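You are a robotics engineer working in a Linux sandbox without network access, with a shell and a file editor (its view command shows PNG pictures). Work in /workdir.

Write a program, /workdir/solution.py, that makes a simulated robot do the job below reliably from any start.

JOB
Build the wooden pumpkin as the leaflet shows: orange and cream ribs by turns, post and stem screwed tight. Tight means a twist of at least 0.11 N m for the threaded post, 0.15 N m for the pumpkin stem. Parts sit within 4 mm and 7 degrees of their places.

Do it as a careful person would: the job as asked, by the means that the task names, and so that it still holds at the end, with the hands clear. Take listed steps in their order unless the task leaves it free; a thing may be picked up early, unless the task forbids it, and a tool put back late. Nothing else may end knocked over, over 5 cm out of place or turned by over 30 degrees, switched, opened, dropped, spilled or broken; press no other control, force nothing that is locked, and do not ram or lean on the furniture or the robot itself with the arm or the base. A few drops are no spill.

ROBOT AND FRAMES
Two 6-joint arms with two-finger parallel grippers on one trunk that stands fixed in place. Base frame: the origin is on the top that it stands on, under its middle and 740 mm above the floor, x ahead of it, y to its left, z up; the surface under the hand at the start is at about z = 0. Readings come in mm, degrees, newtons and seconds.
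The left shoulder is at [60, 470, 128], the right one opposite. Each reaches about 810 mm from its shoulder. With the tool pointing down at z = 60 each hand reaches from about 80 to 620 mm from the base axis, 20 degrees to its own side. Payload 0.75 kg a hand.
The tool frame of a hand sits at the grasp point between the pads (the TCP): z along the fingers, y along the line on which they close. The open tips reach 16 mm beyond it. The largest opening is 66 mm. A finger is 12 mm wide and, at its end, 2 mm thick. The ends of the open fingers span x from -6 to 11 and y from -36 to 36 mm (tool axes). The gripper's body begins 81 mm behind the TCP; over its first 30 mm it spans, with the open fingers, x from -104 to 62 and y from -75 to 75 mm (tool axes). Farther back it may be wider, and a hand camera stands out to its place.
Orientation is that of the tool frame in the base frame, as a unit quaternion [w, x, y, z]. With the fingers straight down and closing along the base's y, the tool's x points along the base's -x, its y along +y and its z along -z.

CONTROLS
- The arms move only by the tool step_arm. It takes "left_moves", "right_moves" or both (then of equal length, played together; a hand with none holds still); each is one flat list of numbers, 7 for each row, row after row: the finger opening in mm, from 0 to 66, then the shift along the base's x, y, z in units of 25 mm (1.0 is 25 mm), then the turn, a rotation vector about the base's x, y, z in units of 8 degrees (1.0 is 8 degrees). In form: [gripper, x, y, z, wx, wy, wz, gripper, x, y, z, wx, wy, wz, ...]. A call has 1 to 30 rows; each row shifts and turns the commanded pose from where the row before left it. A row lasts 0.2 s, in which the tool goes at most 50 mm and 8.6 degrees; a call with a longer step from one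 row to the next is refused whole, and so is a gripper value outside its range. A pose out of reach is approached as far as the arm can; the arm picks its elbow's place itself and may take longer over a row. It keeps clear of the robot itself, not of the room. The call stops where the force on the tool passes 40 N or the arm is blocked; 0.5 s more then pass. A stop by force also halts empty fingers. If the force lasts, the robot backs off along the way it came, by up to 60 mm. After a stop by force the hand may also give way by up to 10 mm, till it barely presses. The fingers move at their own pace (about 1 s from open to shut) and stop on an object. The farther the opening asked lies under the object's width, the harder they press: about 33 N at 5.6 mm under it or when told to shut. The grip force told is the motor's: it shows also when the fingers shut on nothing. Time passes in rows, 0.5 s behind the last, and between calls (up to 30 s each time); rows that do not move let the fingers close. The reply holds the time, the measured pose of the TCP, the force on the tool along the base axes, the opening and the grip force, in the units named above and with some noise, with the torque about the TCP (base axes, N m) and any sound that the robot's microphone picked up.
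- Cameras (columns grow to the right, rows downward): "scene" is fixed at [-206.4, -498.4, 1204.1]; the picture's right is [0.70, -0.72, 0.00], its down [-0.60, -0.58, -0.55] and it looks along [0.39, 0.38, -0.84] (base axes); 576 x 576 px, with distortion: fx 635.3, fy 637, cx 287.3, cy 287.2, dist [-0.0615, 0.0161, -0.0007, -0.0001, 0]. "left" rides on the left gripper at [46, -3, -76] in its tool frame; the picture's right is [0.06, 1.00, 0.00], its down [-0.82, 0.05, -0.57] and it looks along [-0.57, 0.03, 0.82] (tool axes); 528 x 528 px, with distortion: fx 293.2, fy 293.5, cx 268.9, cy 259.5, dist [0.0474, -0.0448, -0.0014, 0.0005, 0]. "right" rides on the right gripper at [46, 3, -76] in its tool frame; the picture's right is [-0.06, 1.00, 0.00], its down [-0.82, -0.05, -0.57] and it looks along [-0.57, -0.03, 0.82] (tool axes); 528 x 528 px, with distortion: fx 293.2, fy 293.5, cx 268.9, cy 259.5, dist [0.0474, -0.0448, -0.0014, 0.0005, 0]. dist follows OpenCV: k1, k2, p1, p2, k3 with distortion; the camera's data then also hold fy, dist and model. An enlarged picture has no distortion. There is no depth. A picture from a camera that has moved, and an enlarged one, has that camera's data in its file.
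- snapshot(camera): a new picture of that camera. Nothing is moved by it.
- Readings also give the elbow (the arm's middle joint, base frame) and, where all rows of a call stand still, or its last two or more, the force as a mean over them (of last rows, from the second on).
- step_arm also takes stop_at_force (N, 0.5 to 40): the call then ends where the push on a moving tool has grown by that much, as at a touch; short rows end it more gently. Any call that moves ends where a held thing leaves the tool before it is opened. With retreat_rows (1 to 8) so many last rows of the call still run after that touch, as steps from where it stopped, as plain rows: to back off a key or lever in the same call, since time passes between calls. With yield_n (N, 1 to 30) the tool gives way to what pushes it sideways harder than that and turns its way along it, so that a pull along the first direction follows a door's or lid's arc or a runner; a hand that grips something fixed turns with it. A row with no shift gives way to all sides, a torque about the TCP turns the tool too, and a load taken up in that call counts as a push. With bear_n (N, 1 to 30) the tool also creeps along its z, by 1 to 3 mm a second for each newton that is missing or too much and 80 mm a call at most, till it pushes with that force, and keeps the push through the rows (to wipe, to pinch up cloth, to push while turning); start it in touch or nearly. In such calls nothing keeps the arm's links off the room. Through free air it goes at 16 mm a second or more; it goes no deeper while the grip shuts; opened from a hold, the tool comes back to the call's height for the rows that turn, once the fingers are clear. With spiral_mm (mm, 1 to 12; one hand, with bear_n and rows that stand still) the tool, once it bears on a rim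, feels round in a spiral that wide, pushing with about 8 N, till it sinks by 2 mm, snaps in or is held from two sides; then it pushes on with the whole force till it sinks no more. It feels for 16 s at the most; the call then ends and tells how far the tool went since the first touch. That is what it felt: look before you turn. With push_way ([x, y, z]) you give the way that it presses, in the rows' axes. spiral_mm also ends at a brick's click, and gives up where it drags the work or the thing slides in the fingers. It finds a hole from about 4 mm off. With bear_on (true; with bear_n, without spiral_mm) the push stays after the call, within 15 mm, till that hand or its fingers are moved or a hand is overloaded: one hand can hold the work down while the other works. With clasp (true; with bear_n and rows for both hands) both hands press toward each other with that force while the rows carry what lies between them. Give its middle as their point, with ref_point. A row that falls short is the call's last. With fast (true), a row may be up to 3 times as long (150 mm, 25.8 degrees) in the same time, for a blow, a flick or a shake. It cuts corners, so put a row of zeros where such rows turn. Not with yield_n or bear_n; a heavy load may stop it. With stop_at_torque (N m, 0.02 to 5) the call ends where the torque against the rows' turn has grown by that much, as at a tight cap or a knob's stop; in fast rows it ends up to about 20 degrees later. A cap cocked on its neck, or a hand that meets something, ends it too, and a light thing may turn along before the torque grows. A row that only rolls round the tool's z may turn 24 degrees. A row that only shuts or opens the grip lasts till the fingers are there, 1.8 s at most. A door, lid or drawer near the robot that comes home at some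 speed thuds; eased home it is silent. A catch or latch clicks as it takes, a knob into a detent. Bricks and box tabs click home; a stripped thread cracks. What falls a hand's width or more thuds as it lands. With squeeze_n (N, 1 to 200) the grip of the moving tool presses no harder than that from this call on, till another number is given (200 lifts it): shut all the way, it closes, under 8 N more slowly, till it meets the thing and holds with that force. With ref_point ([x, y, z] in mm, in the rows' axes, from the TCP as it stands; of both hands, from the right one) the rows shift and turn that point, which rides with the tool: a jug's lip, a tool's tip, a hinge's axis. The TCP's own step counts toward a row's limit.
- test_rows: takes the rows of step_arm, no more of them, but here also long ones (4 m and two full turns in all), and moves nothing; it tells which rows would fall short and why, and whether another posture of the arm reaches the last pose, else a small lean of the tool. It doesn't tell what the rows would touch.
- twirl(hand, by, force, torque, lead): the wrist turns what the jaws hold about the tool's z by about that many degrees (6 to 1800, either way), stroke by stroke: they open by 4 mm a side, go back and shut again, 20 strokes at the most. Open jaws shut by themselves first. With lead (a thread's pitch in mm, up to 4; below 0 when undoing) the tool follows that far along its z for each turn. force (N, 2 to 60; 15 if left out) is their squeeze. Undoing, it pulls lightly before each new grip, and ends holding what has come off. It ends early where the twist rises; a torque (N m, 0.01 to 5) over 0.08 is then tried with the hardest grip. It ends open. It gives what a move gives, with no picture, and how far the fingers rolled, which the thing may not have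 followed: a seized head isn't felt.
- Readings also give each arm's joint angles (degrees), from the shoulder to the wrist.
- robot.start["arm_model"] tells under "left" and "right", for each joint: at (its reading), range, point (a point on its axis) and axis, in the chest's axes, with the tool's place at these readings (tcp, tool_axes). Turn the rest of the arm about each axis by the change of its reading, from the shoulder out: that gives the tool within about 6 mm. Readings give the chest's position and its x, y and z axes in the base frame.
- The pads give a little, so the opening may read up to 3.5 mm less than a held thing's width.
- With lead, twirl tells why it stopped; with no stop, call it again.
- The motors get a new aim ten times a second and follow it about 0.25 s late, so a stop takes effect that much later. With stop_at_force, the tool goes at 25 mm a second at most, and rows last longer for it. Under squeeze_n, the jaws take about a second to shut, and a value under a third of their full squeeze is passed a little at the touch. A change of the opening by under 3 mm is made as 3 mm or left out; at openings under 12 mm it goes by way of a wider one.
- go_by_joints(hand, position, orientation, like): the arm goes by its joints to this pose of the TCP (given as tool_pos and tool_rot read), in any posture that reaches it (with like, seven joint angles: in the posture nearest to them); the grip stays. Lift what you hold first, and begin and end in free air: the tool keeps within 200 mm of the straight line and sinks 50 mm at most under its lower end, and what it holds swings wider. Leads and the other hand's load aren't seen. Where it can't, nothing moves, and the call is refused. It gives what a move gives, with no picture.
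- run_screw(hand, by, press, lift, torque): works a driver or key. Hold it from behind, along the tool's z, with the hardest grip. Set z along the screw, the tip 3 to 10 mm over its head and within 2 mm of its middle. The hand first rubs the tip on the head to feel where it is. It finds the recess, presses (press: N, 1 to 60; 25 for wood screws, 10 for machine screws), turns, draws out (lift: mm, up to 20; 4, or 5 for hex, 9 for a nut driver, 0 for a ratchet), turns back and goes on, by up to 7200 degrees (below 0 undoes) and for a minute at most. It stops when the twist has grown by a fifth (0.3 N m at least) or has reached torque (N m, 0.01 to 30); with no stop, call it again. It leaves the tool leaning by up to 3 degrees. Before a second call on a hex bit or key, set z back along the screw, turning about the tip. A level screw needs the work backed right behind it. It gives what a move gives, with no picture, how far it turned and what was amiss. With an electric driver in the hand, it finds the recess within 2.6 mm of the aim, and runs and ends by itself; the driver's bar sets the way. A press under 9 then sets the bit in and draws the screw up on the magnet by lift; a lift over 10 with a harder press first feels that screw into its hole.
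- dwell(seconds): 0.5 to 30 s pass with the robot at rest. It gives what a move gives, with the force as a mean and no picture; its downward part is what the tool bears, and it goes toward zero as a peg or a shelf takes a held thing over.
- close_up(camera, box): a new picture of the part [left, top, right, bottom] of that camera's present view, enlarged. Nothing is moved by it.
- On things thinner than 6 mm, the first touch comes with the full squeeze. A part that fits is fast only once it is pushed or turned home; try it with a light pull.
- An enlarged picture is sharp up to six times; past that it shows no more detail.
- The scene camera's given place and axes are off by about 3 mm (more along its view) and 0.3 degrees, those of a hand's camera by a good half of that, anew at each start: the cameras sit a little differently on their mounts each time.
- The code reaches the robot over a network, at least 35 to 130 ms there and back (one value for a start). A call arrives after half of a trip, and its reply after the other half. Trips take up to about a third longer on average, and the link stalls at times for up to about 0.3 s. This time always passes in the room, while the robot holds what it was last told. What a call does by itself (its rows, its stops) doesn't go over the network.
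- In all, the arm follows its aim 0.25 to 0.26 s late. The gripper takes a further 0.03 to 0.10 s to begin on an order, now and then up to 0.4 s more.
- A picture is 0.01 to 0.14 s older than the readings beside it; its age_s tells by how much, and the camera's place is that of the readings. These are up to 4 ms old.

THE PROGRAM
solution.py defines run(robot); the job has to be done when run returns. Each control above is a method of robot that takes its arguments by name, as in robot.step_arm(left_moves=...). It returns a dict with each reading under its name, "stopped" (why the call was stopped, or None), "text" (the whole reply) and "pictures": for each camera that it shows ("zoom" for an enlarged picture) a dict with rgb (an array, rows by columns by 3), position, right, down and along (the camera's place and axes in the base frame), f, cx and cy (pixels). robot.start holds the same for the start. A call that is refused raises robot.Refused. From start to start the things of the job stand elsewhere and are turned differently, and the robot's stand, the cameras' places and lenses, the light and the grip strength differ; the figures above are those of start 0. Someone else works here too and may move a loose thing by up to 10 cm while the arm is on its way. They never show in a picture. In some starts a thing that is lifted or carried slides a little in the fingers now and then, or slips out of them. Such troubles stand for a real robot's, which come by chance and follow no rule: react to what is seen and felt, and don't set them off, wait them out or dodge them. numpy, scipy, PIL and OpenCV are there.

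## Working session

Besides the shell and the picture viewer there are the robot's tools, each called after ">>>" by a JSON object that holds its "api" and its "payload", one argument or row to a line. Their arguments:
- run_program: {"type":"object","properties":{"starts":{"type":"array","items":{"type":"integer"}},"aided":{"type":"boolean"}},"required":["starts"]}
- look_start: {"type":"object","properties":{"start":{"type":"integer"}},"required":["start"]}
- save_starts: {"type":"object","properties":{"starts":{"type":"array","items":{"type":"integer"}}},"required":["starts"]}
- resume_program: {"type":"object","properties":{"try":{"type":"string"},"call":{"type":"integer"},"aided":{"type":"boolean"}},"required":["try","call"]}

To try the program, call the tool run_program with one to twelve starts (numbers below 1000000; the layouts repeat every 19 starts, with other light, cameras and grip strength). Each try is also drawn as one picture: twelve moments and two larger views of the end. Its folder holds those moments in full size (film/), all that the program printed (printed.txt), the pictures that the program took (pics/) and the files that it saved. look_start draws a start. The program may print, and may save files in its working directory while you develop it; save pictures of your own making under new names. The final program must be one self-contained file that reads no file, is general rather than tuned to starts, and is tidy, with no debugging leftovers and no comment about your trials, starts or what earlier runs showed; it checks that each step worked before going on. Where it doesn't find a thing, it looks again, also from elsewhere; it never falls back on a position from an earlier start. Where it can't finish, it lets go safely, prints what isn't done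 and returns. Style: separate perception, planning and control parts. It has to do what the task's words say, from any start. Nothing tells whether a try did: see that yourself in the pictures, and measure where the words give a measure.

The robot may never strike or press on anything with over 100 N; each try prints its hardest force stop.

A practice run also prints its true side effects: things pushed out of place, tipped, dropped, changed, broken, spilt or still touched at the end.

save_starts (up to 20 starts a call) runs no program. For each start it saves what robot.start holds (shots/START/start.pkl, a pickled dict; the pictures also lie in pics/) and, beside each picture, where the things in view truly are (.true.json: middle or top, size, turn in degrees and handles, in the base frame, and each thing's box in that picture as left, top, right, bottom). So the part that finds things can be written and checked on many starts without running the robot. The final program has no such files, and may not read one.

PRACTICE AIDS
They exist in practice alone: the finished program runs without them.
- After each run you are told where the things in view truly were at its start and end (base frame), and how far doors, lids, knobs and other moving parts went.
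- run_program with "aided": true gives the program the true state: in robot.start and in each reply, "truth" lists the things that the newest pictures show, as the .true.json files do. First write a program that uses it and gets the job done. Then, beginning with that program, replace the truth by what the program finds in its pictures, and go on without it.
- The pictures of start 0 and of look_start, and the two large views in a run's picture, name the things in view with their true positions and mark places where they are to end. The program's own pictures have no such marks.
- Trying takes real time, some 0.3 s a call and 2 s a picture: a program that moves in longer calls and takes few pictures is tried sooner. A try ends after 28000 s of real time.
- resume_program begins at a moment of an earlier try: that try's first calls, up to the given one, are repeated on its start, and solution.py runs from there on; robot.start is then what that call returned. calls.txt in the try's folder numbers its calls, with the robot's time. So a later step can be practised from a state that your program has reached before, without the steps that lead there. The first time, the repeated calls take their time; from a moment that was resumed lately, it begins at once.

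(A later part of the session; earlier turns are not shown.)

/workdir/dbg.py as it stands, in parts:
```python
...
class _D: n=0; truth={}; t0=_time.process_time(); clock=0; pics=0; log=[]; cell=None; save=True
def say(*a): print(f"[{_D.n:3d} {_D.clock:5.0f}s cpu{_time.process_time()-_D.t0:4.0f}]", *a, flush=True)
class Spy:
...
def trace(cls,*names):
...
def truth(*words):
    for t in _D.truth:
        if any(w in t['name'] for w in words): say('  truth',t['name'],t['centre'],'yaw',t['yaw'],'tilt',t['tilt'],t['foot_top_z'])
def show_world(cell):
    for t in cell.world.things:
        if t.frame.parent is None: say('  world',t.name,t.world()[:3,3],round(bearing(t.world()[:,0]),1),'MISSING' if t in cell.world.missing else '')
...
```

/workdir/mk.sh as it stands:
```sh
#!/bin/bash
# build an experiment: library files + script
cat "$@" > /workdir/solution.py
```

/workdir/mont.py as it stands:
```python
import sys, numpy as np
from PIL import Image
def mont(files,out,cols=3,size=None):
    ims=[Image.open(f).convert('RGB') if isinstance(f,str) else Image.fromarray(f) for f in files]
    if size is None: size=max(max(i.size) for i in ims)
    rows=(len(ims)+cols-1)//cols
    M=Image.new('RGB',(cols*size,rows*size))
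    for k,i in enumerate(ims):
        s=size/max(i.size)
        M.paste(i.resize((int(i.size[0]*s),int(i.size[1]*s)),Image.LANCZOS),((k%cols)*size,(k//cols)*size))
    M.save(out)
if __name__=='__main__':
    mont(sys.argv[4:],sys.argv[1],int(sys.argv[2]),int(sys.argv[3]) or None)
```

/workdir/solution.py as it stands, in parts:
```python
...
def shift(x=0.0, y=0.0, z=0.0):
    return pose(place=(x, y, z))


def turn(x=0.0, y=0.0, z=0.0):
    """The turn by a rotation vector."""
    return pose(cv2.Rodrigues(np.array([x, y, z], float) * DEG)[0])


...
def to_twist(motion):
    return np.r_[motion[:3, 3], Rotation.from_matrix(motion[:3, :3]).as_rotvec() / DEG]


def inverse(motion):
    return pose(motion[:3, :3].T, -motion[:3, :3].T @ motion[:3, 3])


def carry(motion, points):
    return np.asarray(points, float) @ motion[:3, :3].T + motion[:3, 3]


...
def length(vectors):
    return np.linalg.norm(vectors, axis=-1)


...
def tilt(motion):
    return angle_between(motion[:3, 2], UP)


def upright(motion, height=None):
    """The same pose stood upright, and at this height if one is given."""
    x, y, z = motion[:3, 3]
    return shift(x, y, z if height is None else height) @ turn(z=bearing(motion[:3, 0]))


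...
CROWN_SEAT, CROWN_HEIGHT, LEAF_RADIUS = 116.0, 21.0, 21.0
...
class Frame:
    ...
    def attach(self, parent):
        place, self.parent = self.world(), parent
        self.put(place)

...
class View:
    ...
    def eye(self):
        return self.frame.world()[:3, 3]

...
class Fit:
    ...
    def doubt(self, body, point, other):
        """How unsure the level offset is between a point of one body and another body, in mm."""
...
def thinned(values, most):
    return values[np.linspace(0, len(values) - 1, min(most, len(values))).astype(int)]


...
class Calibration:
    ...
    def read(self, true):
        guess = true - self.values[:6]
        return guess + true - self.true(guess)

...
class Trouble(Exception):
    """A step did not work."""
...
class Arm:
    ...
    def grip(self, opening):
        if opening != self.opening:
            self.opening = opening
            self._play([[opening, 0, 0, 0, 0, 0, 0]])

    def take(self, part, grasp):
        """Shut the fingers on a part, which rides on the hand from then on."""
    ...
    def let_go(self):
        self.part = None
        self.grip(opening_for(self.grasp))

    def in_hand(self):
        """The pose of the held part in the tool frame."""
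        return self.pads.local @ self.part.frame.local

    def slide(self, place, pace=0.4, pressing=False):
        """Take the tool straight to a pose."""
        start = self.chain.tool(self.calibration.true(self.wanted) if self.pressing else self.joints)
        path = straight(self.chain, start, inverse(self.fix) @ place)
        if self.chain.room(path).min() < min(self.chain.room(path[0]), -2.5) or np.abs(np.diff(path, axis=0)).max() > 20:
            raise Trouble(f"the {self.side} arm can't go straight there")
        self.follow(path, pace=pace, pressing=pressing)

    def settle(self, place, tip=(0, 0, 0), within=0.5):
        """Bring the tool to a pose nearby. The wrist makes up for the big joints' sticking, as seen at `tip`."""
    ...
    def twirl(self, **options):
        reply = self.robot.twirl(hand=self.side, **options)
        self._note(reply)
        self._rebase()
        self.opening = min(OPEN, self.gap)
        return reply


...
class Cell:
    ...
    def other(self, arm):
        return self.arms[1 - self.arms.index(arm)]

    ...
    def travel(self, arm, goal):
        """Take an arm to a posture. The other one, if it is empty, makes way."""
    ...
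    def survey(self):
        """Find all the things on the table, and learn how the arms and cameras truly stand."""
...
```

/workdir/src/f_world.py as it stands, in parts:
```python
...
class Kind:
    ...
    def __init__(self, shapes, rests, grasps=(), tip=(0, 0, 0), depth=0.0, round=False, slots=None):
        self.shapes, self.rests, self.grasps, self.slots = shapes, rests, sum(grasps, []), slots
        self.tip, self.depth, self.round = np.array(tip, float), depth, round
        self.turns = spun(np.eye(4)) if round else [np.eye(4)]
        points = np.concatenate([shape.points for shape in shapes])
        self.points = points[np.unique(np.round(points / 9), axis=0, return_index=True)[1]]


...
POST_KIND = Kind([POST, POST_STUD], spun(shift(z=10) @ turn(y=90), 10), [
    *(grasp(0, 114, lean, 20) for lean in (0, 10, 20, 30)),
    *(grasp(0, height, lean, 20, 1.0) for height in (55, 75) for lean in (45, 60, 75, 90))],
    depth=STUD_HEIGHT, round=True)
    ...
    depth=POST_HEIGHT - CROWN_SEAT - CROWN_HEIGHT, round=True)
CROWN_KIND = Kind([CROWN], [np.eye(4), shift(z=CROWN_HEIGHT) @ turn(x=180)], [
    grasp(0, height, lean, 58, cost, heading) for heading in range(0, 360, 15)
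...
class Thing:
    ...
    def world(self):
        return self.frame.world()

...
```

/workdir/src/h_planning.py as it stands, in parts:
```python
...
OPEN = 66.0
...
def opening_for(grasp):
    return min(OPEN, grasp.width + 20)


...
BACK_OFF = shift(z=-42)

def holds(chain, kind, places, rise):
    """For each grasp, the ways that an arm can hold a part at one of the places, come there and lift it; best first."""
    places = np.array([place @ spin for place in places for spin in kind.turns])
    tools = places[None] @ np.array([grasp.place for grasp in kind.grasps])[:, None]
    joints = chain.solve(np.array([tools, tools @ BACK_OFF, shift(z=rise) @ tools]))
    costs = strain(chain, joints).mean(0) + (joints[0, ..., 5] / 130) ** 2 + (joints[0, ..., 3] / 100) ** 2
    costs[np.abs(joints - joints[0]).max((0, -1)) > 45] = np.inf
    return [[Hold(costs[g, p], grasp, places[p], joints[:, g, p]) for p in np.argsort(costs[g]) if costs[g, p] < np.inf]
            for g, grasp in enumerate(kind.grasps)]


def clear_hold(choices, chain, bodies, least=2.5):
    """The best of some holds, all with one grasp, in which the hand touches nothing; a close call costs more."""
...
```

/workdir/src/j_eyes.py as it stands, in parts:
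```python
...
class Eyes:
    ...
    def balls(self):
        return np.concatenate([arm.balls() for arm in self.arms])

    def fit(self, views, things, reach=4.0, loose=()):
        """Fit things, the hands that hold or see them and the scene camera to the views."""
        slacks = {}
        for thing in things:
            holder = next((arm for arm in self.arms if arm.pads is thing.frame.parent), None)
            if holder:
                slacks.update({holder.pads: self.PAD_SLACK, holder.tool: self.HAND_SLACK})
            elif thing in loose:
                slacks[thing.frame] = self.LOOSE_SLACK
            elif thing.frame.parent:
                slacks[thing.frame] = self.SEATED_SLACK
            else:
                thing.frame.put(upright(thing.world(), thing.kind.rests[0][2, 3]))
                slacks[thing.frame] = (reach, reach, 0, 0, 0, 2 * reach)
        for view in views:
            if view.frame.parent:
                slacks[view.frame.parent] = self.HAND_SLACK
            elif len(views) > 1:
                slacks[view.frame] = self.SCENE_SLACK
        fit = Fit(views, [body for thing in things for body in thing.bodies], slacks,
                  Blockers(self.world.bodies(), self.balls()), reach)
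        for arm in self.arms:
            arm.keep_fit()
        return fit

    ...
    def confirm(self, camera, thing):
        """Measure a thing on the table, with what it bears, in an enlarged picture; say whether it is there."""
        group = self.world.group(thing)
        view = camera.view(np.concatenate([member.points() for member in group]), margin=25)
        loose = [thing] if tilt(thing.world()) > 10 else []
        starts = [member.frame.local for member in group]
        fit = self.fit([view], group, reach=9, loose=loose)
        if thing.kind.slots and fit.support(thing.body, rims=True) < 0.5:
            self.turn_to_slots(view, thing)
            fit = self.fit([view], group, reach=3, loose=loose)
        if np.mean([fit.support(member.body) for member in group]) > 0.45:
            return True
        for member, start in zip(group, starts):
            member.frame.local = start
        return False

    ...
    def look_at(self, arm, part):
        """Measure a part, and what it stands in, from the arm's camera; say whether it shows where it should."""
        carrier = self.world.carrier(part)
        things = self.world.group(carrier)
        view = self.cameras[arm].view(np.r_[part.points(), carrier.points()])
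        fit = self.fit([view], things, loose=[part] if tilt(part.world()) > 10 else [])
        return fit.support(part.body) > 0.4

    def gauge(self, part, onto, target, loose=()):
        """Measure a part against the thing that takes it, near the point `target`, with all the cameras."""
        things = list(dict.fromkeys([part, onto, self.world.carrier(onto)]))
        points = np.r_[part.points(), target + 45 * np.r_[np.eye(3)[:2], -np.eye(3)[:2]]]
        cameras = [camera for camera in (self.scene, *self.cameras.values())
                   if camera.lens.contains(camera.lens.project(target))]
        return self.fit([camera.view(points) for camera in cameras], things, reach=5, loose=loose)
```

>>> {"api": "run_program", "payload": {
  "starts": [1],
  "aided": true
}}

```text
start 1: the program ran to its end; ended at 106 s after 42 calls; force stops 0; side effects: none; picture: runs/007_start1/film.png
truly, at the start (base frame, mm): round pumpkin base middle [252.0, -18.0, 19.0], turned -87.0 degrees; orange rib middle [427.0, 394.0, 78.0], turned 163.0 degrees; cream rib middle [402.0, 310.0, 78.0], turned 163.0 degrees; orange rib middle [415.0, 352.0, 78.0], turned 163.0 degrees; cream rib middle [450.0, -313.0, 78.0], turned 143.0 degrees; orange rib middle [477.0, -278.0, 78.0], turned 143.0 degrees; cream rib middle [389.0, 268.0, 78.0], turned 163.0 degrees; orange rib middle [423.0, -348.0, 78.0], turned 143.0 degrees; cream rib middle [397.0, -383.0, 78.0], turned 143.0 degrees; green crown middle [158.0, 149.0, 11.0], turned -96.0 degrees; wooden leaf middle [149.0, -188.0, 43.0], turned -178.0 degrees; wooden leaf middle [151.0, -232.0, 43.0], turned -178.0 degrees; threaded post middle [370.0, 228.0, 81.0], turned 73.0 degrees; pumpkin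 stem middle [327.0, -186.0, 22.0], turned 73.0 degrees; short rib rack middle [432.0, -327.0, 11.0], turned -127.0 degrees; long rib rack middle [396.0, 312.0, 11.0], turned -107.0 degrees
truly, at the end (base frame, mm): round pumpkin base middle [252.0, -18.0, 19.0], turned -87.0 degrees; orange rib middle [427.0, 394.0, 78.0], turned 163.0 degrees; cream rib middle [402.0, 310.0, 78.0], turned 163.0 degrees; orange rib middle [415.0, 352.0, 78.0], turned 163.0 degrees; cream rib middle [450.0, -313.0, 78.0], turned 143.0 degrees; orange rib middle [477.0, -278.0, 78.0], turned 143.0 degrees; cream rib middle [389.0, 268.0, 78.0], turned 163.0 degrees; orange rib middle [423.0, -348.0, 78.0], turned 143.0 degrees; cream rib middle [397.0, -383.0, 78.0], turned 143.0 degrees; green crown middle [158.0, 149.0, 11.0], turned -96.0 degrees; wooden leaf middle [149.0, -188.0, 43.0], turned -178.0 degrees; wooden leaf middle [151.0, -232.0, 43.0], turned -178.0 degrees; threaded post middle [370.0, 228.0, 81.0], turned 73.0 degrees; pumpkin stem middle [327.0, -186.0, 22.0], turned 73.0 degrees; leaf pane middle [280.0, -889.0, 66.0], turned 0.0 degrees; turkey wing middle [267.0, 870.0, 27.0], turned -180.0 degrees
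    74s cpu  17]   fit f0028_22 base:0.93 | cam[-0.1 -3.9 -1.6 -0.6  0.1  0.2]
[ 28    74s cpu  17]   fit f0028_23 base:0.93 | 
[ 28    74s cpu  18]   calib [251.82 -17.09] 2.46 [1.02 2.08 2.24 2.95 2.64 1.66 2.92 1.37] [ 0.63  0.34 -0.17 -1.61 -0.14 -0.28 -0.   -0.02 -0.01  0.14  0.07  0.    0.24 -1.28  2.08 -0.39  0.04  0.03]
[ 31    84s cpu  18]   fit f0031_24 base:0.93 | cam[ 2.3  0.9 -0.   0.2 -0.4 -0.2]
[ 31    84s cpu  18]   fit f0031_25 base:0.93 | 
[ 31    84s cpu  18]   calib [251.41 -17.34] 2.43 [1.02 2.12 2.32 2.95 2.66 1.81 3.12 1.83 2.58] [ 0.62  0.22 -0.16 -1.59 -0.11 -0.22  0.   -0.01 -0.01  0.05  0.15 -0.    0.56 -1.29  2.25 -0.32 -0.   -0.01]
[ 34    95s cpu  18]   fit f0034_26 base:0.93 | cam[ 0.2 -1.1  0.1 -0.2  0.  -0. ]
[ 34    95s cpu  18]   fit f0034_27 base:0.93 | 
[ 34    95s cpu  19]   calib [251.32 -17.4 ] 2.42 [1.02 2.13 2.34 2.95 2.67 2.1  2.71 1.66 2.75 1.51] [ 0.63  0.26 -0.17 -1.59 -0.1  -0.22  0.   -0.02 -0.    0.11  0.11 -0.    0.61 -1.4   2.25 -0.36 -0.01 -0.02]
[ 37   105s cpu  19]   fit f0037_28 base:0.92 | cam[-2.2  2.  -1.3 -0.2  0.1 -0.2]
[ 38   105s cpu  19]   fit f0038_29 rack:0.94 rib:0.93 rib:0.92 rib:0.93 rib:0.89 post:0.90 | long rack[ 3.4  8.8 -0.   0.   0.  -0. ] orange rib[-0.1  0.  -0.1 -1.   0.5  0.1] orange rib[ 0.   0.  -0.1 -0.7  0.3  0.2]
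[ 39   105s cpu  19]   fit f0039_30 rack:0.87 rib:0.95 rib:0.94 rib:0.95 rib:0.91 | short rack[0.5 5.8 0.  0.  0.  0.1]
[ 40   105s cpu  19]   fit f0040_31 block:0.60 leaf:0.86 leaf:0.82 | leaf block[ 3.9  4.8 -0.   0.  -0.   0.2]
[ 41   105s cpu  19]   fit f0041_32 crown:0.85 | crown[ 2.9  2.7  5.2 -0.3  0.9 -7.4]
[ 41   105s cpu  19]   fit f0041_33 crown:0.91 | crown[-0.7 -0.1  0.8  0.2 -0.1  0.2]
[ 42   105s cpu  19]   fit f0042_34 stem:0.85 | stem[ -3.1  -5.3   0.   -0.    0.  -11.4]
[ 42   105s cpu  19]   world base [251.32 -17.4   24.  ] 2.4 
[ 42   105s cpu  19]   world long rack [395.81 312.72  -0.  ] 163.2 
[ 42   105s cpu  19]   world short rack [ 429.53 -326.92    0.  ] 142.6 
[ 42   105s cpu  19]   world leaf block [ 171.32 -209.09   -0.  ] -178.4 
[ 42   105s cpu  19]   world crown [160.14 159.55   9.86] -106.5 
[ 42   105s cpu  19]   world stem [ 325.89 -186.39    0.  ] -22.1 
[ 42   105s cpu  19]   truth round pumpkin base [252.0, -18.0, 19.0] yaw -87.0 tilt 0 [0.0, 38.0]
[ 42   105s cpu  19]   truth green crown [158.0, 149.0, 11.0] yaw -96.0 tilt 0 [0.0, 21.0]
[ 42   105s cpu  19]   truth pumpkin stem [327.0, -186.0, 22.0] yaw 73.0 tilt 0 [0.0, 44.0]
```

```bash
cd /workdir/runs/007_start1; head -40 printed.txt | cut -c1-230; python ../../mont.py ../../v/a.png 4 400 f0004* f0005* f0006* f0007* f0008* f001* 2>&1 | tail -1; ls | head -50 | tr '\n' ' '
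```

```text
[  5     7s cpu   9]   fit f0005_1 base:0.75 | base[-0.7 -1.4  0.   0.  -0.   2.3]
[  6     7s cpu  12]   fit f0006_2 rack:0.94 rib:0.93 rib:0.92 rib:0.92 rib:0.78 post:0.86 | long rack[-0.2  2.4  0.  -0.  -0.   1.2] orange rib[ 0.4 -0.2  1.   0.3 -0.7  0.1] orange rib[ 0.4 -0.2  1.  -0.  -0.6  0. ] cream rib[ 0
[  7     7s cpu  13]   fit f0007_3 rack:0.88 rib:0.95 rib:0.93 rib:0.94 rib:0.87 | orange rib[ 0.4 -0.   0.2 -0.3 -0.6  0.1]
[  8     7s cpu  13]   fit f0008_4 stem:0.84 | stem[ -0.1  -1.2   0.    0.    0.  -13.7]
[  9     7s cpu  13]   fit f0009_5 crown:0.85 | crown[-0.1 -0.8  3.3  0.5  0.9  9. ]
[  9     7s cpu  13]   fit f0009_6 crown:0.87 | crown[-1.5  0.4  1.7  0.2 -0.4 -2.8]
[ 10     7s cpu  14]   fit f0010_7 block:0.59 leaf:0.88 leaf:0.81 | leaf block[-0.9  0.2 -0.  -0.   0.  -0.1] leaf[-0.  -0.8  0.7 -1.8  2.8 -0. ] leaf[-0.1 -0.7  0.7 -1.7  2.9  0.2]
[ 12    27s cpu  14]   fit f0012_8 base:0.91 | cam[  6.3  -5.3 -10.2  -0.7  -2.3   3.4]
[ 12    27s cpu  14]   fit f0012_9 base:0.91 | 
[ 12    27s cpu  14]   calib [256.87 -15.3 ] 2.51 [0.06] [-0.   -0.34 -0.27  0.92 -0.25  0.68  0.   -0.02 -0.01  0.   -0.    0.    0.    0.17 -0.37 -0.01 -0.    0.  ]
[ 14    33s cpu  14]   fit f0014_10 base:0.93 | cam[ 1.9 -2.9 -0.4 -0.6 -0.1 -0.2]
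[ 14    33s cpu  14]   fit f0014_11 base:0.93 | 
[ 14    33s cpu  14]   calib [258.12 -17.35] 3.75 [0.23 0.3 ] [-0.03 -0.3  -0.31  1.14 -0.54 -0.56  0.   -0.01 -0.01  0.    0.1  -0.   -1.01  0.13 -1.16  0.01 -0.06 -0.03]
[ 16    37s cpu  14]   fit f0016_12 base:0.89 | cam[ 1.8 -7.6 -4.7 -1.3 -0.2  0.2]
[ 16    37s cpu  14]   fit f0016_13 base:0.89 | 
[ 16    37s cpu  15]   calib [255.13 -14.85] 2.71 [0.95 1.02 1.32] [ 0.05 -0.37  0.02  0.59 -0.5   0.73  0.    0.01  0.    0.18  0.02 -0.   -0.28  0.28 -4.04 -0.39 -0.01  0.  ]
[ 18    40s cpu  15]   fit f0018_14 base:0.93 | cam[-1.8 -1.6  0.5 -0.2  0.2  0.1]
[ 18    40s cpu  15]   fit f0018_15 base:0.93 | 
[ 18    40s cpu  15]   calib [254.81 -14.9 ] 2.71 [0.78 1.55 1.23 3.02] [ 0.   -0.31  0.06  0.59 -0.53  0.71  0.    0.    0.01  0.18 -0.13 -0.   -0.47  0.26 -4.19 -0.44  0.02  0.02]
[ 21    51s cpu  15]   fit f0021_16 base:0.89 | cam[-1.7 -2.7 -1.6  0.2  0.4  0.2]
[ 21    51s cpu  15]   fit f0021_17 base:0.89 | 
[ 21    51s cpu  15]   calib [254.38 -14.93] 2.64 [1.13 2.   1.43 2.97 2.46] [ 0.01 -0.31  0.05  0.52 -0.49  0.76  0.    0.    0.01  0.22 -0.08  0.   -0.66  0.44 -4.09 -0.39  0.06  0.05]
[ 24    63s cpu  15]   fit f0024_18 base:0.90 | cam[ 4.3 -9.   0.4 -1.9 -1.  -0. ]
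[ 24    63s cpu  15]   fit f0024_19 base:0.90 | 
[ 24    63s cpu  16]   calib [253.86 -15.41] 2.55 [1.03 1.96 1.53 2.98 2.48 0.41] [ 0.48  0.25 -0.11 -1.79 -0.82 -0.55 -0.    0.01 -0.    0.01 -0.    0.    1.32 -0.18  0.11 -0.01 -0.02 -0.03]
[ 26    69s cpu  16]   fit f0026_20 base:0.93 | cam[-1.5 -4.9  0.  -0.7  0.4  0.4]
[ 26    69s cpu  16]   fit f0026_21 base:0.93 | 
[ 26    69s cpu  17]   calib [251.42 -16.62] 2.24 [0.95 1.95 1.65 2.99 2.48 0.56 0.93] [ 0.81  0.16 -0.01 -1.77 -0.31  0.11 -0.   -0.05  0.    0.    0.1   0.    0.19 -1.14  3.82 -0.16 -0.   -0.  ]
[ 28    74s cpu  17]   fit f0028_22 base:0.93 | cam[-0.1 -3.9 -1.6 -0.6  0.1  0.2]
[ 28    74s cpu  17]   fit f0028_23 base:0.93 | 
[ 28    74s cpu  18]   calib [251.82 -17.09] 2.46 [1.02 2.08 2.24 2.95 2.64 1.66 2.92 1.37] [ 0.63  0.34 -0.17 -1.61 -0.14 -0.28 -0.   -0.02 -0.01  0.14  0.07  0.    0.24 -1.28  2.08 -0.39  0.04  0.03]
[ 31    84s cpu  18]   fit f0031_24 base:0.93 | cam[ 2.3  0.9 -0.   0.2 -0.4 -0.2]
[ 31    84s cpu  18]   fit f0031_25 base:0.93 | 
[ 31    84s cpu  18]   calib [251.41 -17.34] 2.43 [1.02 2.12 2.32 2.95 2.66 1.81 3.12 1.83 2.58] [ 0.62  0.22 -0.16 -1.59 -0.11 -0.22  0.   -0.01 -0.01  0.05  0.15 -0.    0.56 -1.29  2.25 -0.32 -0.   -0.01]
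[ 34    95s cpu  18]   fit f0034_26 base:0.93 | cam[ 0.2 -1.1  0.1 -0.2  0.  -0. ]
[ 34    95s cpu  18]   fit f0034_27 base:0.93 | 
[ 34    95s cpu  19]   calib [251.32 -17.4 ] 2.42 [1.02 2.13 2.34 2.95 2.67 2.1  2.71 1.66 2.75 1.51] [ 0.63  0.26 -0.17 -1.59 -0.1  -0.22  0.   -0.02 -0.    0.11  0.11 -0.    0.61 -1.4   2.25 -0.36 -0.01 -0.02]
[ 37   105s cpu  19]   fit f0037_28 base:0.92 | cam[-2.2  2.  -1.3 -0.2  0.1 -0.2]
[ 38   105s cpu  19]   fit f0038_29 rack:0.94 rib:0.93 rib:0.92 rib:0.93 rib:0.89 post:0.90 | long rack[ 3.4  8.8 -0.   0.   0.  -0. ] orange rib[-0.1  0.  -0.1 -1.   0.5  0.1] orange rib[ 0.   0.  -0.1 -0.7  0.3  0.2]
[ 39   105s cpu  19]   fit f0039_30 rack:0.87 rib:0.95 rib:0.94 rib:0.95 rib:0.91 | short rack[0.5 5.8 0.  0.  0.  0.1]
FileNotFoundError: [Errno 2] No such file or directory: 'f0004*'
calls.txt f0005_1.jpg f0006_2.jpg f0007_3.jpg f0008_4.jpg f0009_5.jpg f0009_6.jpg f0010_7.jpg f0012_8.jpg f0012_9.jpg f0014_10.jpg f0014_11.jpg f0016_12.jpg f0016_13.jpg f0018_14.jpg f0018_15.jpg f0021_16.jpg f0021_17.jpg f0024_18.jpg f0024_19.jpg f0026_20.jpg f0026_21.jpg f0028_22.jpg f0028_23.jpg f0031_24.jpg f0031_25.jpg f0034_26.jpg f0034_27.jpg f0037_28.jpg f0038_29.jpg f0039_30.jpg f0040_31.jpg f0041_32.jpg f0041_33.jpg f0042_34.jpg film film.png pics printed.txt solution.py 
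```

View /workdir/v/a.png

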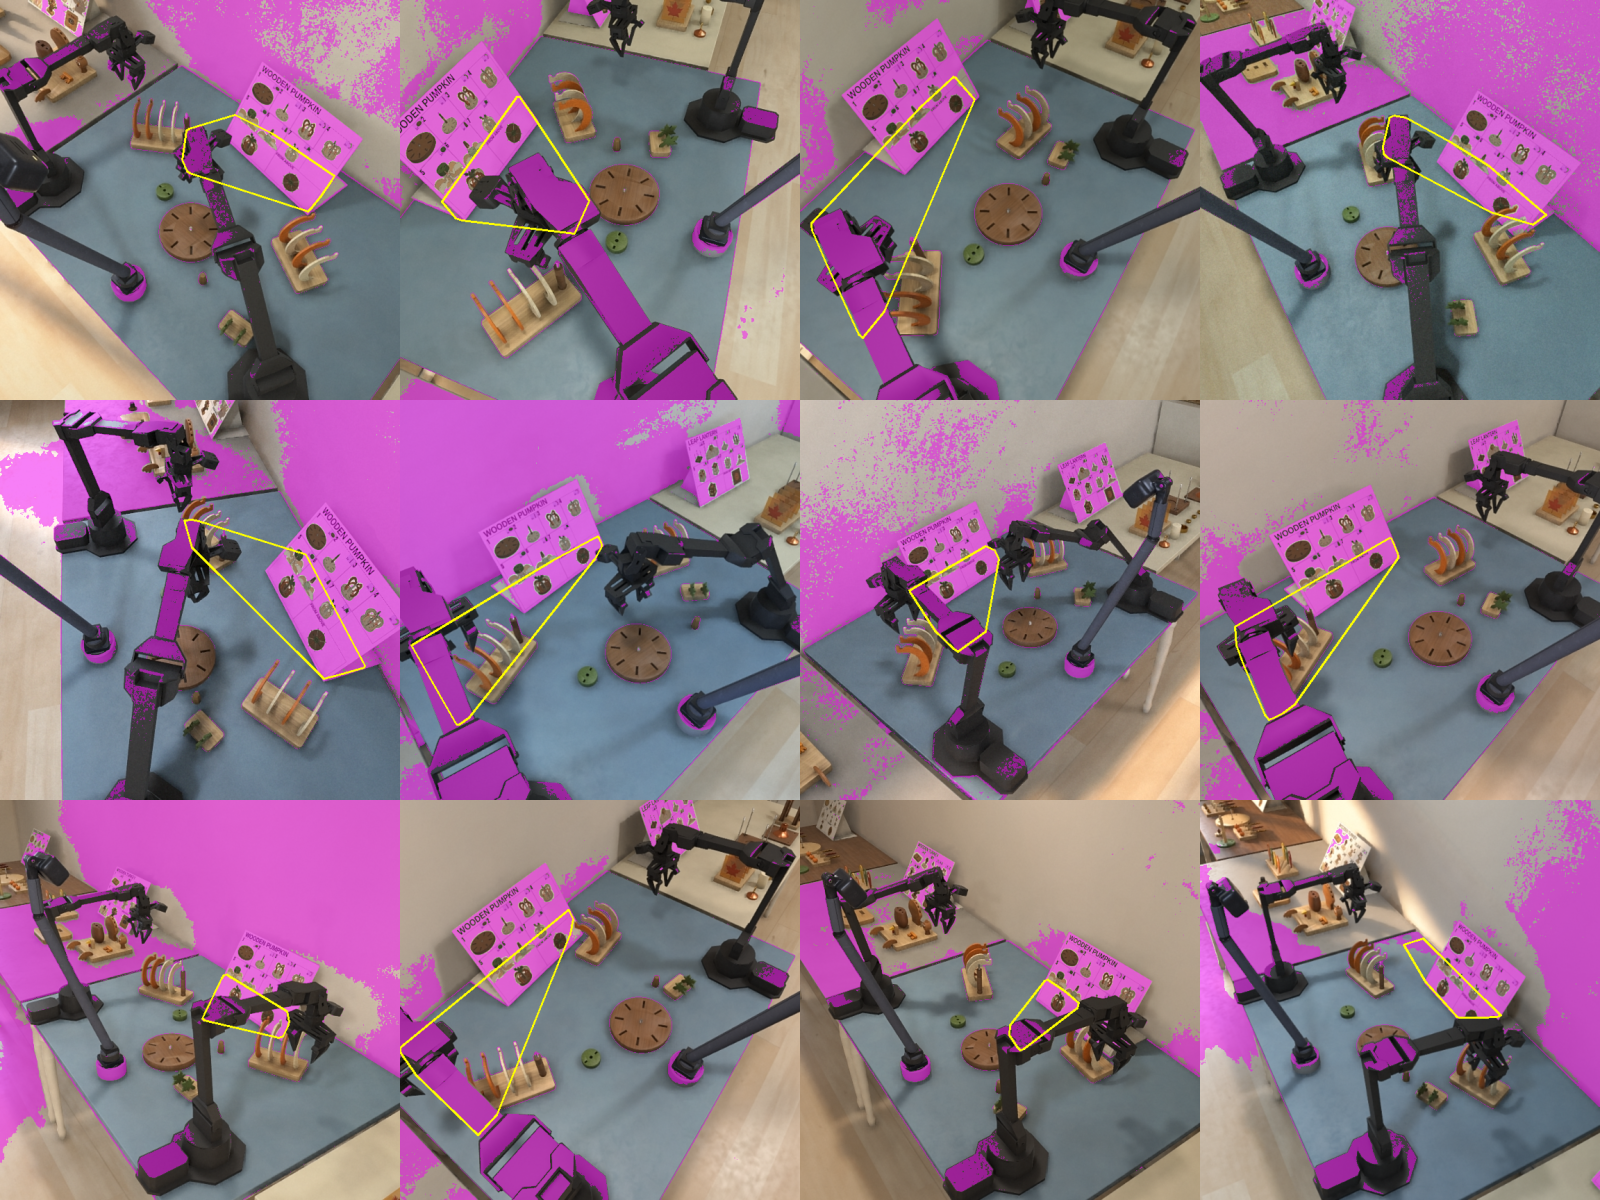

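```bash
cd /workdir; python - <<'E'
p='src/h_planning.py'; s=open(p).read()
s=s.replace('''def holds(chain, kind, places, rise):''','''def holds(chain, kind, grasps, places, rise):''').replace("for grasp in kind.grasps])[:, None]","for grasp in grasps])[:, None]").replace("in enumerate(kind.grasps)]","in enumerate(grasps)]")
open(p,'w').write(s)
p='src/j_eyes.py'; s=open(p).read()
s=s.replace('''                thing.frame.put(upright(thing.world(), thing.kind.rests[0][2, 3]))
                slacks[thing.frame] = (reach, reach, 0, 0, 0, 2 * reach)
''','''                steep = np.abs(thing.world()[2, :3]) > 0.9
                slacks[thing.frame] = np.r_[reach * ~steep, 2 * reach * steep]
''')
s=s.replace('''        loose = [thing] if tilt(thing.world()) > 10 else []
''','').replace("reach=9, loose=loose)","reach=9)").replace("reach=3, loose=loose)","reach=3)")
open(p,'w').write(s)
p='src/f_world.py'; s=open(p).read()
s=s.replace("[np.eye(4), shift(z=CROWN_HEIGHT) @ turn(x=180)]","[np.eye(4)]")
open(p,'w').write(s)
E
cat > src/l_hands.py <<'E'
# =====================================================================================
# Control: picking a part up and putting it in its place
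# =====================================================================================

Plan = namedtuple("Plan", "cost arm grasp")


class Hands(Cell):
    """Handles one part at a time. A seat is a part's final pose in the frame of the thing that takes it."""
    LIFT, HOVER = 30.0, 16.0

    def plan(self, part, places):
        """The best arm and grasp that take a part from where it is to one of the places."""
        kind, bodies, options = part.kind, self.world.bodies(), []
        for arm in self.arms:
            picks = holds(arm.chain, kind, kind.grasps, [part.world()], self.LIFT)
            puts = holds(arm.chain, kind, kind.grasps, places, kind.depth + self.HOVER)
            options += [(grasp.cost + pick[0].cost + put[0].cost, arm, grasp, pick, put)
                        for grasp, pick, put in zip(kind.grasps, picks, puts) if pick and put]
        best = Plan(np.inf, None, None)
        for least, arm, grasp, *ends in sorted(options, key=first):
            if least < best.cost:
                ends = [clear_hold(choices, arm.chain, bodies) for choices in ends]
                if all(ends):
                    best = min(best, Plan(grasp.cost + ends[0].cost + ends[1].cost, arm, grasp), key=first)
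        return best

    def hold(self, arm, part, grasp, places, rise):
        hold = clear_hold(holds(arm.chain, part.kind, [grasp], places, rise)[0], arm.chain,
                          self.world.bodies(without=[part]), least=1.0)
        if hold is None:
            raise Trouble(f"the {arm.side} hand has no room to hold the {part.name}")
        return hold

    def inspect(self, arm, part, near):
        """Go and look at a part with the arm's camera."""
        for joints in self.vantages(arm, thinned(part.points(), 30), near)[:2]:
            self.travel(arm, joints)
            if self.eyes.look_at(arm, part):
                return
        raise Trouble(f"the {part.name} is not where it was")

    def reach_for(self, arm, part, grasp):
        """Bring the open fingers round a part."""
        self.inspect(arm, part, self.hold(arm, part, grasp, [part.world()], self.LIFT).joints[1])
        hold = self.hold(arm, part, grasp, [part.world()], self.LIFT)
        tool = inverse(part.world()) @ hold.place @ grasp.place
        arm.grip(opening_for(grasp))
        self.travel(arm, hold.joints[1])
        if not self.eyes.look_at(arm, part):
            raise Trouble(f"the {part.name} is not where it was")
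        arm.settle(part.world() @ tool @ BACK_OFF, within=1.0)
        arm.slide(part.world() @ tool)
        arm.settle(part.world() @ tool)

    def pick(self, arm, part, grasp):
        self.reach_for(arm, part, grasp)
        arm.take(part, grasp)
        arm.slide(shift(z=self.LIFT) @ arm.tool.world())

    def watch(self, arm, target):
        """Take the other arm to where it sees the lower end of the held part from the side."""
        watcher, part = self.other(arm), arm.part
        points = part.points()
        points = np.r_[thinned(points[points[:, 2] < points[:, 2].min() + 35], 20), target + 6 * np.eye(3)]
        swept = np.r_[arm.balls(), arm.balls() - [0, 0, 40, 0], arm.balls() + [0, 0, 40, 0]]
        across = arm.tool.world()[:3, 1]
        vantages = self.vantages(watcher, points, watcher.joints, swept,
                                 lambda ways: 0.6 * np.abs(ways @ across) + 0.4 * length(ways[:, :2]))
        if len(vantages):
            watcher.grip(OPEN)
            self.travel(watcher, vantages[0])

    def align(self, arm, onto, seat, gap, within):
        """Bring the held part's tip right over its place, `gap` above it."""
        part, kind = arm.part, arm.part.kind
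        for _ in range(6):
            fit = self.eyes.gauge(part, onto, carry(shift(z=kind.depth) @ onto.world() @ seat, kind.tip))
            goal = shift(z=kind.depth + gap) @ onto.world() @ seat
            offset = carry(part.world(), kind.tip) - carry(goal, kind.tip)
            turned = to_twist(part.world() @ inverse(goal))[3:]
            say("   offset", offset, turned, "doubt", round(fit.doubt(part.body, kind.tip, onto.body), 2), "pads", to_twist(arm.pads.local))
            if length(offset[:2]) < within and abs(offset[2]) < max(1.5, gap / 3) and np.abs(turned).max() < 1.2:
                return
            arm.settle(goal @ inverse(arm.in_hand()), carry(arm.in_hand(), kind.tip), within=0.4)

    def lower(self, arm, onto, seat, gap):
        """Take the held part's tip down to `gap` over the rim; tell how far over the rim it has got."""
        part, kind = arm.part, arm.part.kind
        rim = shift(z=kind.depth) @ onto.world() @ seat
        arm.slide(shift(z=gap) @ rim @ inverse(arm.in_hand()), pace=0.15, pressing=gap < 0)
        offset = carry(part.world(), kind.tip) - carry(rim, kind.tip)
        say("   lowered to", gap, offset, arm.force, arm.gap)
        return offset[2]

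    def hover(self, arm, onto, seats):
        part, kind = arm.part, arm.part.kind
        grasp = arm.grasp._replace(place=inverse(arm.in_hand()))
        hold = self.hold(arm, part, grasp, [onto.world() @ seat for seat in seats], kind.depth + self.HOVER)
        seat = inverse(onto.world()) @ hold.place
        self.travel(arm, hold.joints[2])
        self.watch(arm, carry(shift(z=kind.depth) @ hold.place, kind.tip))
        self.align(arm, onto, seat, self.HOVER, within=1.5)
        self.lower(arm, onto, seat, 3)
        self.align(arm, onto, seat, 3, within=0.7)
        return seat

    def release(self, arm, onto):
        part = arm.part
        arm.slide(arm.tool.world())
        part.frame.attach(onto.frame)
        arm.let_go()
        arm.slide(arm.tool.world() @ BACK_OFF)
E
cat > x2.py <<'E'
trace(Hands,'travel','park','pick','inspect','watch','hover','release','reach_for')
def run(robot):
    cell=Hands(Spy(robot)); w=cell.world
    try:
        _D.save=False; cell.survey(); _D.save=True
        show_world(cell)
        for a in cell.arms: say(a.calibration.values)
        plan=cell.plan(w.post,[w.base.world()]); say(plan.cost,plan.arm.side,tilt(plan.grasp.place))
        arm=plan.arm
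        cell.pick(arm,w.post,plan.grasp)
        seat=cell.hover(arm,w.base,[np.eye(4)])
        for g in(-3,-6,-9):
            cell.lower(arm,w.base,seat,g); cell.eyes.gauge(w.post,w.base,w.base.world()[:3,3]); say('post',to_twist(inverse(w.base.world())@w.post.world())); truth('post','base')
        cell.release(arm,w.base)
        cell.eyes.gauge(w.post,w.base,w.base.world()[:3,3],loose=[w.post]); say('post',to_twist(inverse(w.base.world())@w.post.world())); truth('post','base')
        arm=cell.arms[1]; g=POST_KIND.grasps[0]
        cell.reach_for(arm,w.post,g)
        for i in range(5):
            r=arm.twirl(by=1080,force=25,torque=0.2,lead=1.25); say(r['text'])
            cell.eyes.gauge(w.post,w.base,w.base.world()[:3,3],loose=[w.post]); say('post',to_twist(inverse(w.base.world())@w.post.world())); truth('post','base')
    except Exception: print(_tb.format_exc())
E
./mk.sh src/[a-y]_*.py dbg.py x2.py; python -c "exec(open('solution.py').read())"
```

```text
(no output)
```

>>> {"api": "run_program", "payload": {
  "starts": [1],
  "aided": true
}}

```text
start 1: the program ran to its end; ended at 353 s after 137 calls; force stops 0; side effects: rp post is still touched; picture: runs/008_start1/film.png
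truly, at the start (base frame, mm): round pumpkin base middle [252.0, -18.0, 19.0], turned -87.0 degrees; orange rib middle [427.0, 394.0, 78.0], turned 163.0 degrees; cream rib middle [402.0, 310.0, 78.0], turned 163.0 degrees; orange rib middle [415.0, 352.0, 78.0], turned 163.0 degrees; cream rib middle [450.0, -313.0, 78.0], turned 143.0 degrees; orange rib middle [477.0, -278.0, 78.0], turned 143.0 degrees; cream rib middle [389.0, 268.0, 78.0], turned 163.0 degrees; orange rib middle [423.0, -348.0, 78.0], turned 143.0 degrees; cream rib middle [397.0, -383.0, 78.0], turned 143.0 degrees; green crown middle [158.0, 149.0, 11.0], turned -96.0 degrees; wooden leaf middle [149.0, -188.0, 43.0], turned -178.0 degrees; wooden leaf middle [151.0, -232.0, 43.0], turned -178.0 degrees; threaded post middle [370.0, 228.0, 81.0], turned 73.0 degrees; pumpkin stem middle [327.0, -186.0, 22.0], turned 73.0 degrees; short rib rack middle [432.0, -327.0, 11.0], turned -127.0 degrees; long rib rack middle [396.0, 312.0, 11.0], turned -107.0 degrees
truly, at the end (base frame, mm): round pumpkin base middle [252.0, -18.0, 19.0], turned -87.0 degrees; orange rib middle [427.0, 394.0, 78.0], turned 163.0 degrees; cream rib middle [402.0, 310.0, 78.0], turned 163.0 degrees; orange rib middle [415.0, 352.0, 78.0], turned 163.0 degrees; cream rib middle [450.0, -313.0, 78.0], turned 143.0 degrees; orange rib middle [477.0, -278.0, 78.0], turned 143.0 degrees; cream rib middle [389.0, 268.0, 78.0], turned 163.0 degrees; orange rib middle [423.0, -348.0, 78.0], turned 143.0 degrees; cream rib middle [397.0, -383.0, 78.0], turned 143.0 degrees; green crown middle [158.0, 149.0, 11.0], turned -96.0 degrees; wooden leaf middle [149.0, -188.0, 43.0], turned -178.0 degrees; wooden leaf middle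 [151.0, -232.0, 43.0], turned -178.0 degrees; threaded post middle [252.0, -18.0, 104.0], turned -62.0 degrees; leaf block middle [173.0, -210.0, 11.0], turned -88.0 degrees; short rib rack middle [432.0, -327.0, 11.0], turned -127.0 degrees; long rib rack middle [396.0, 312.0, 11.0], turned -107.0 degrees
3] clock: 330.2
left_tool_pos: [309.1, 614.3, 341.6]
left_tool_rot: [0.091, -0.261, 0.961, 0.012]
left_ft_force: [0.4, 0.3, 0.6]
left_ft_torque: [-0.01, 0.0, 0.01]
left_opening: 40.4
left_finger_force: 0.0
left_joint angles: [-31.1, -16.7, 0.0, 86.1, 1.5, 100.2, -0.3]
left_elbow: [34.8, 454.9, 433.0]
right_tool_pos: [250.9, -18.5, 137.2]
right_tool_rot: [-0.028, 0.819, 0.573, -0.013]
right_ft_force: [2.7, 4.4, 1.8]
right_ft_torque: [-0.1, -0.05, 0.14]
right_opening: 18.6
right_finger_force: 25.4
right_joint angles: [65.6, 27.3, 0.0, 68.6, 3.6, 83.8, 175.3]
right_elbow: [138.9, -296.0, 367.1]
chest position: [-0.0, 0.1, 128.0]
chest axes: [[1.0, 0.0, 0.0], [0.0, 1.0, 0.0], [0.0, 0.0, 1.0]]
fingers rolled: 3.0
strokes: 3
stopped: the arm has no room for the strokes
[134   330s cpu  23]   fit f0134_50 post:0.68/0.88 base:0.83/0.81 | post[ 0.1 -0.   0.  -0.  -0.  -0.8] cam[ 0.  -0.  -0.9 -0.  -0.   0. ]
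[134   330s cpu  23] post [ 0.17  0.14  5.56  0.32 -0.12 19.09]
[134   330s cpu  23]   truth round pumpkin base [252.0, -18.0, 19.0] yaw -87.0 tilt 0 [0.0, 38.0]
[134   330s cpu  23]   truth threaded post [252.0, -18.0, 104.0] yaw -62.0 tilt 0 [28.0, 179.0]
[135   353s cpu  23] STOPPED twirl the arm has no room for the strokes
[135   353s cpu  23] NOTE twirl fingers rolled : 3.0
[135   353s cpu  23] NOTE twirl strokes : 3
[135   353s cpu  23] clock: 352.6
left_tool_pos: [309.1, 614.3, 341.6]
left_tool_rot: [0.091, -0.261, 0.961, 0.012]
left_ft_force: [-0.6, -0.6, 0.6]
left_ft_torque: [-0.02, -0.04, -0.01]
left_opening: 40.4
left_finger_force: 0.1
left_joint angles: [-31.1, -16.7, 0.0, 86.1, 1.5, 100.2, -0.3]
left_elbow: [34.8, 454.9, 433.0]
right_tool_pos: [251.2, -17.5, 137.0]
right_tool_rot: [-0.032, 0.819, 0.573, -0.011]
right_ft_force: [-0.1, 0.9, 0.5]
right_ft_torque: [-0.14, -0.01, 0.07]
right_opening: 18.6
right_finger_force: 25.8
right_joint angles: [65.6, 27.2, 0.0, 68.8, 3.8, 83.3, 175.2]
right_elbow: [138.9, -296.9, 368.0]
chest position: [-0.0, 0.1, 128.0]
chest axes: [[1.0, 0.0, 0.0], [0.0, 1.0, 0.0], [0.0, 0.0, 1.0]]
fingers rolled: 3.0
strokes: 3
stopped: the arm has no room for the strokes
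[137   353s cpu  23]   fit f0137_51 post:0.75/0.90 base:0.83/0.80 | post[ 0.  -0.1 -0.1 -0.  -0.   1.9]
[137   353s cpu  23] post [ 0.23  0.11  5.45  0.31 -0.14 20.94]
[137   353s cpu  23]   truth round pumpkin base [252.0, -18.0, 19.0] yaw -87.0 tilt 0 [0.0, 38.0]
[137   353s cpu  23]   truth threaded post [252.0, -18.0, 104.0] yaw -62.0 tilt 0 [28.0, 179.0]
```

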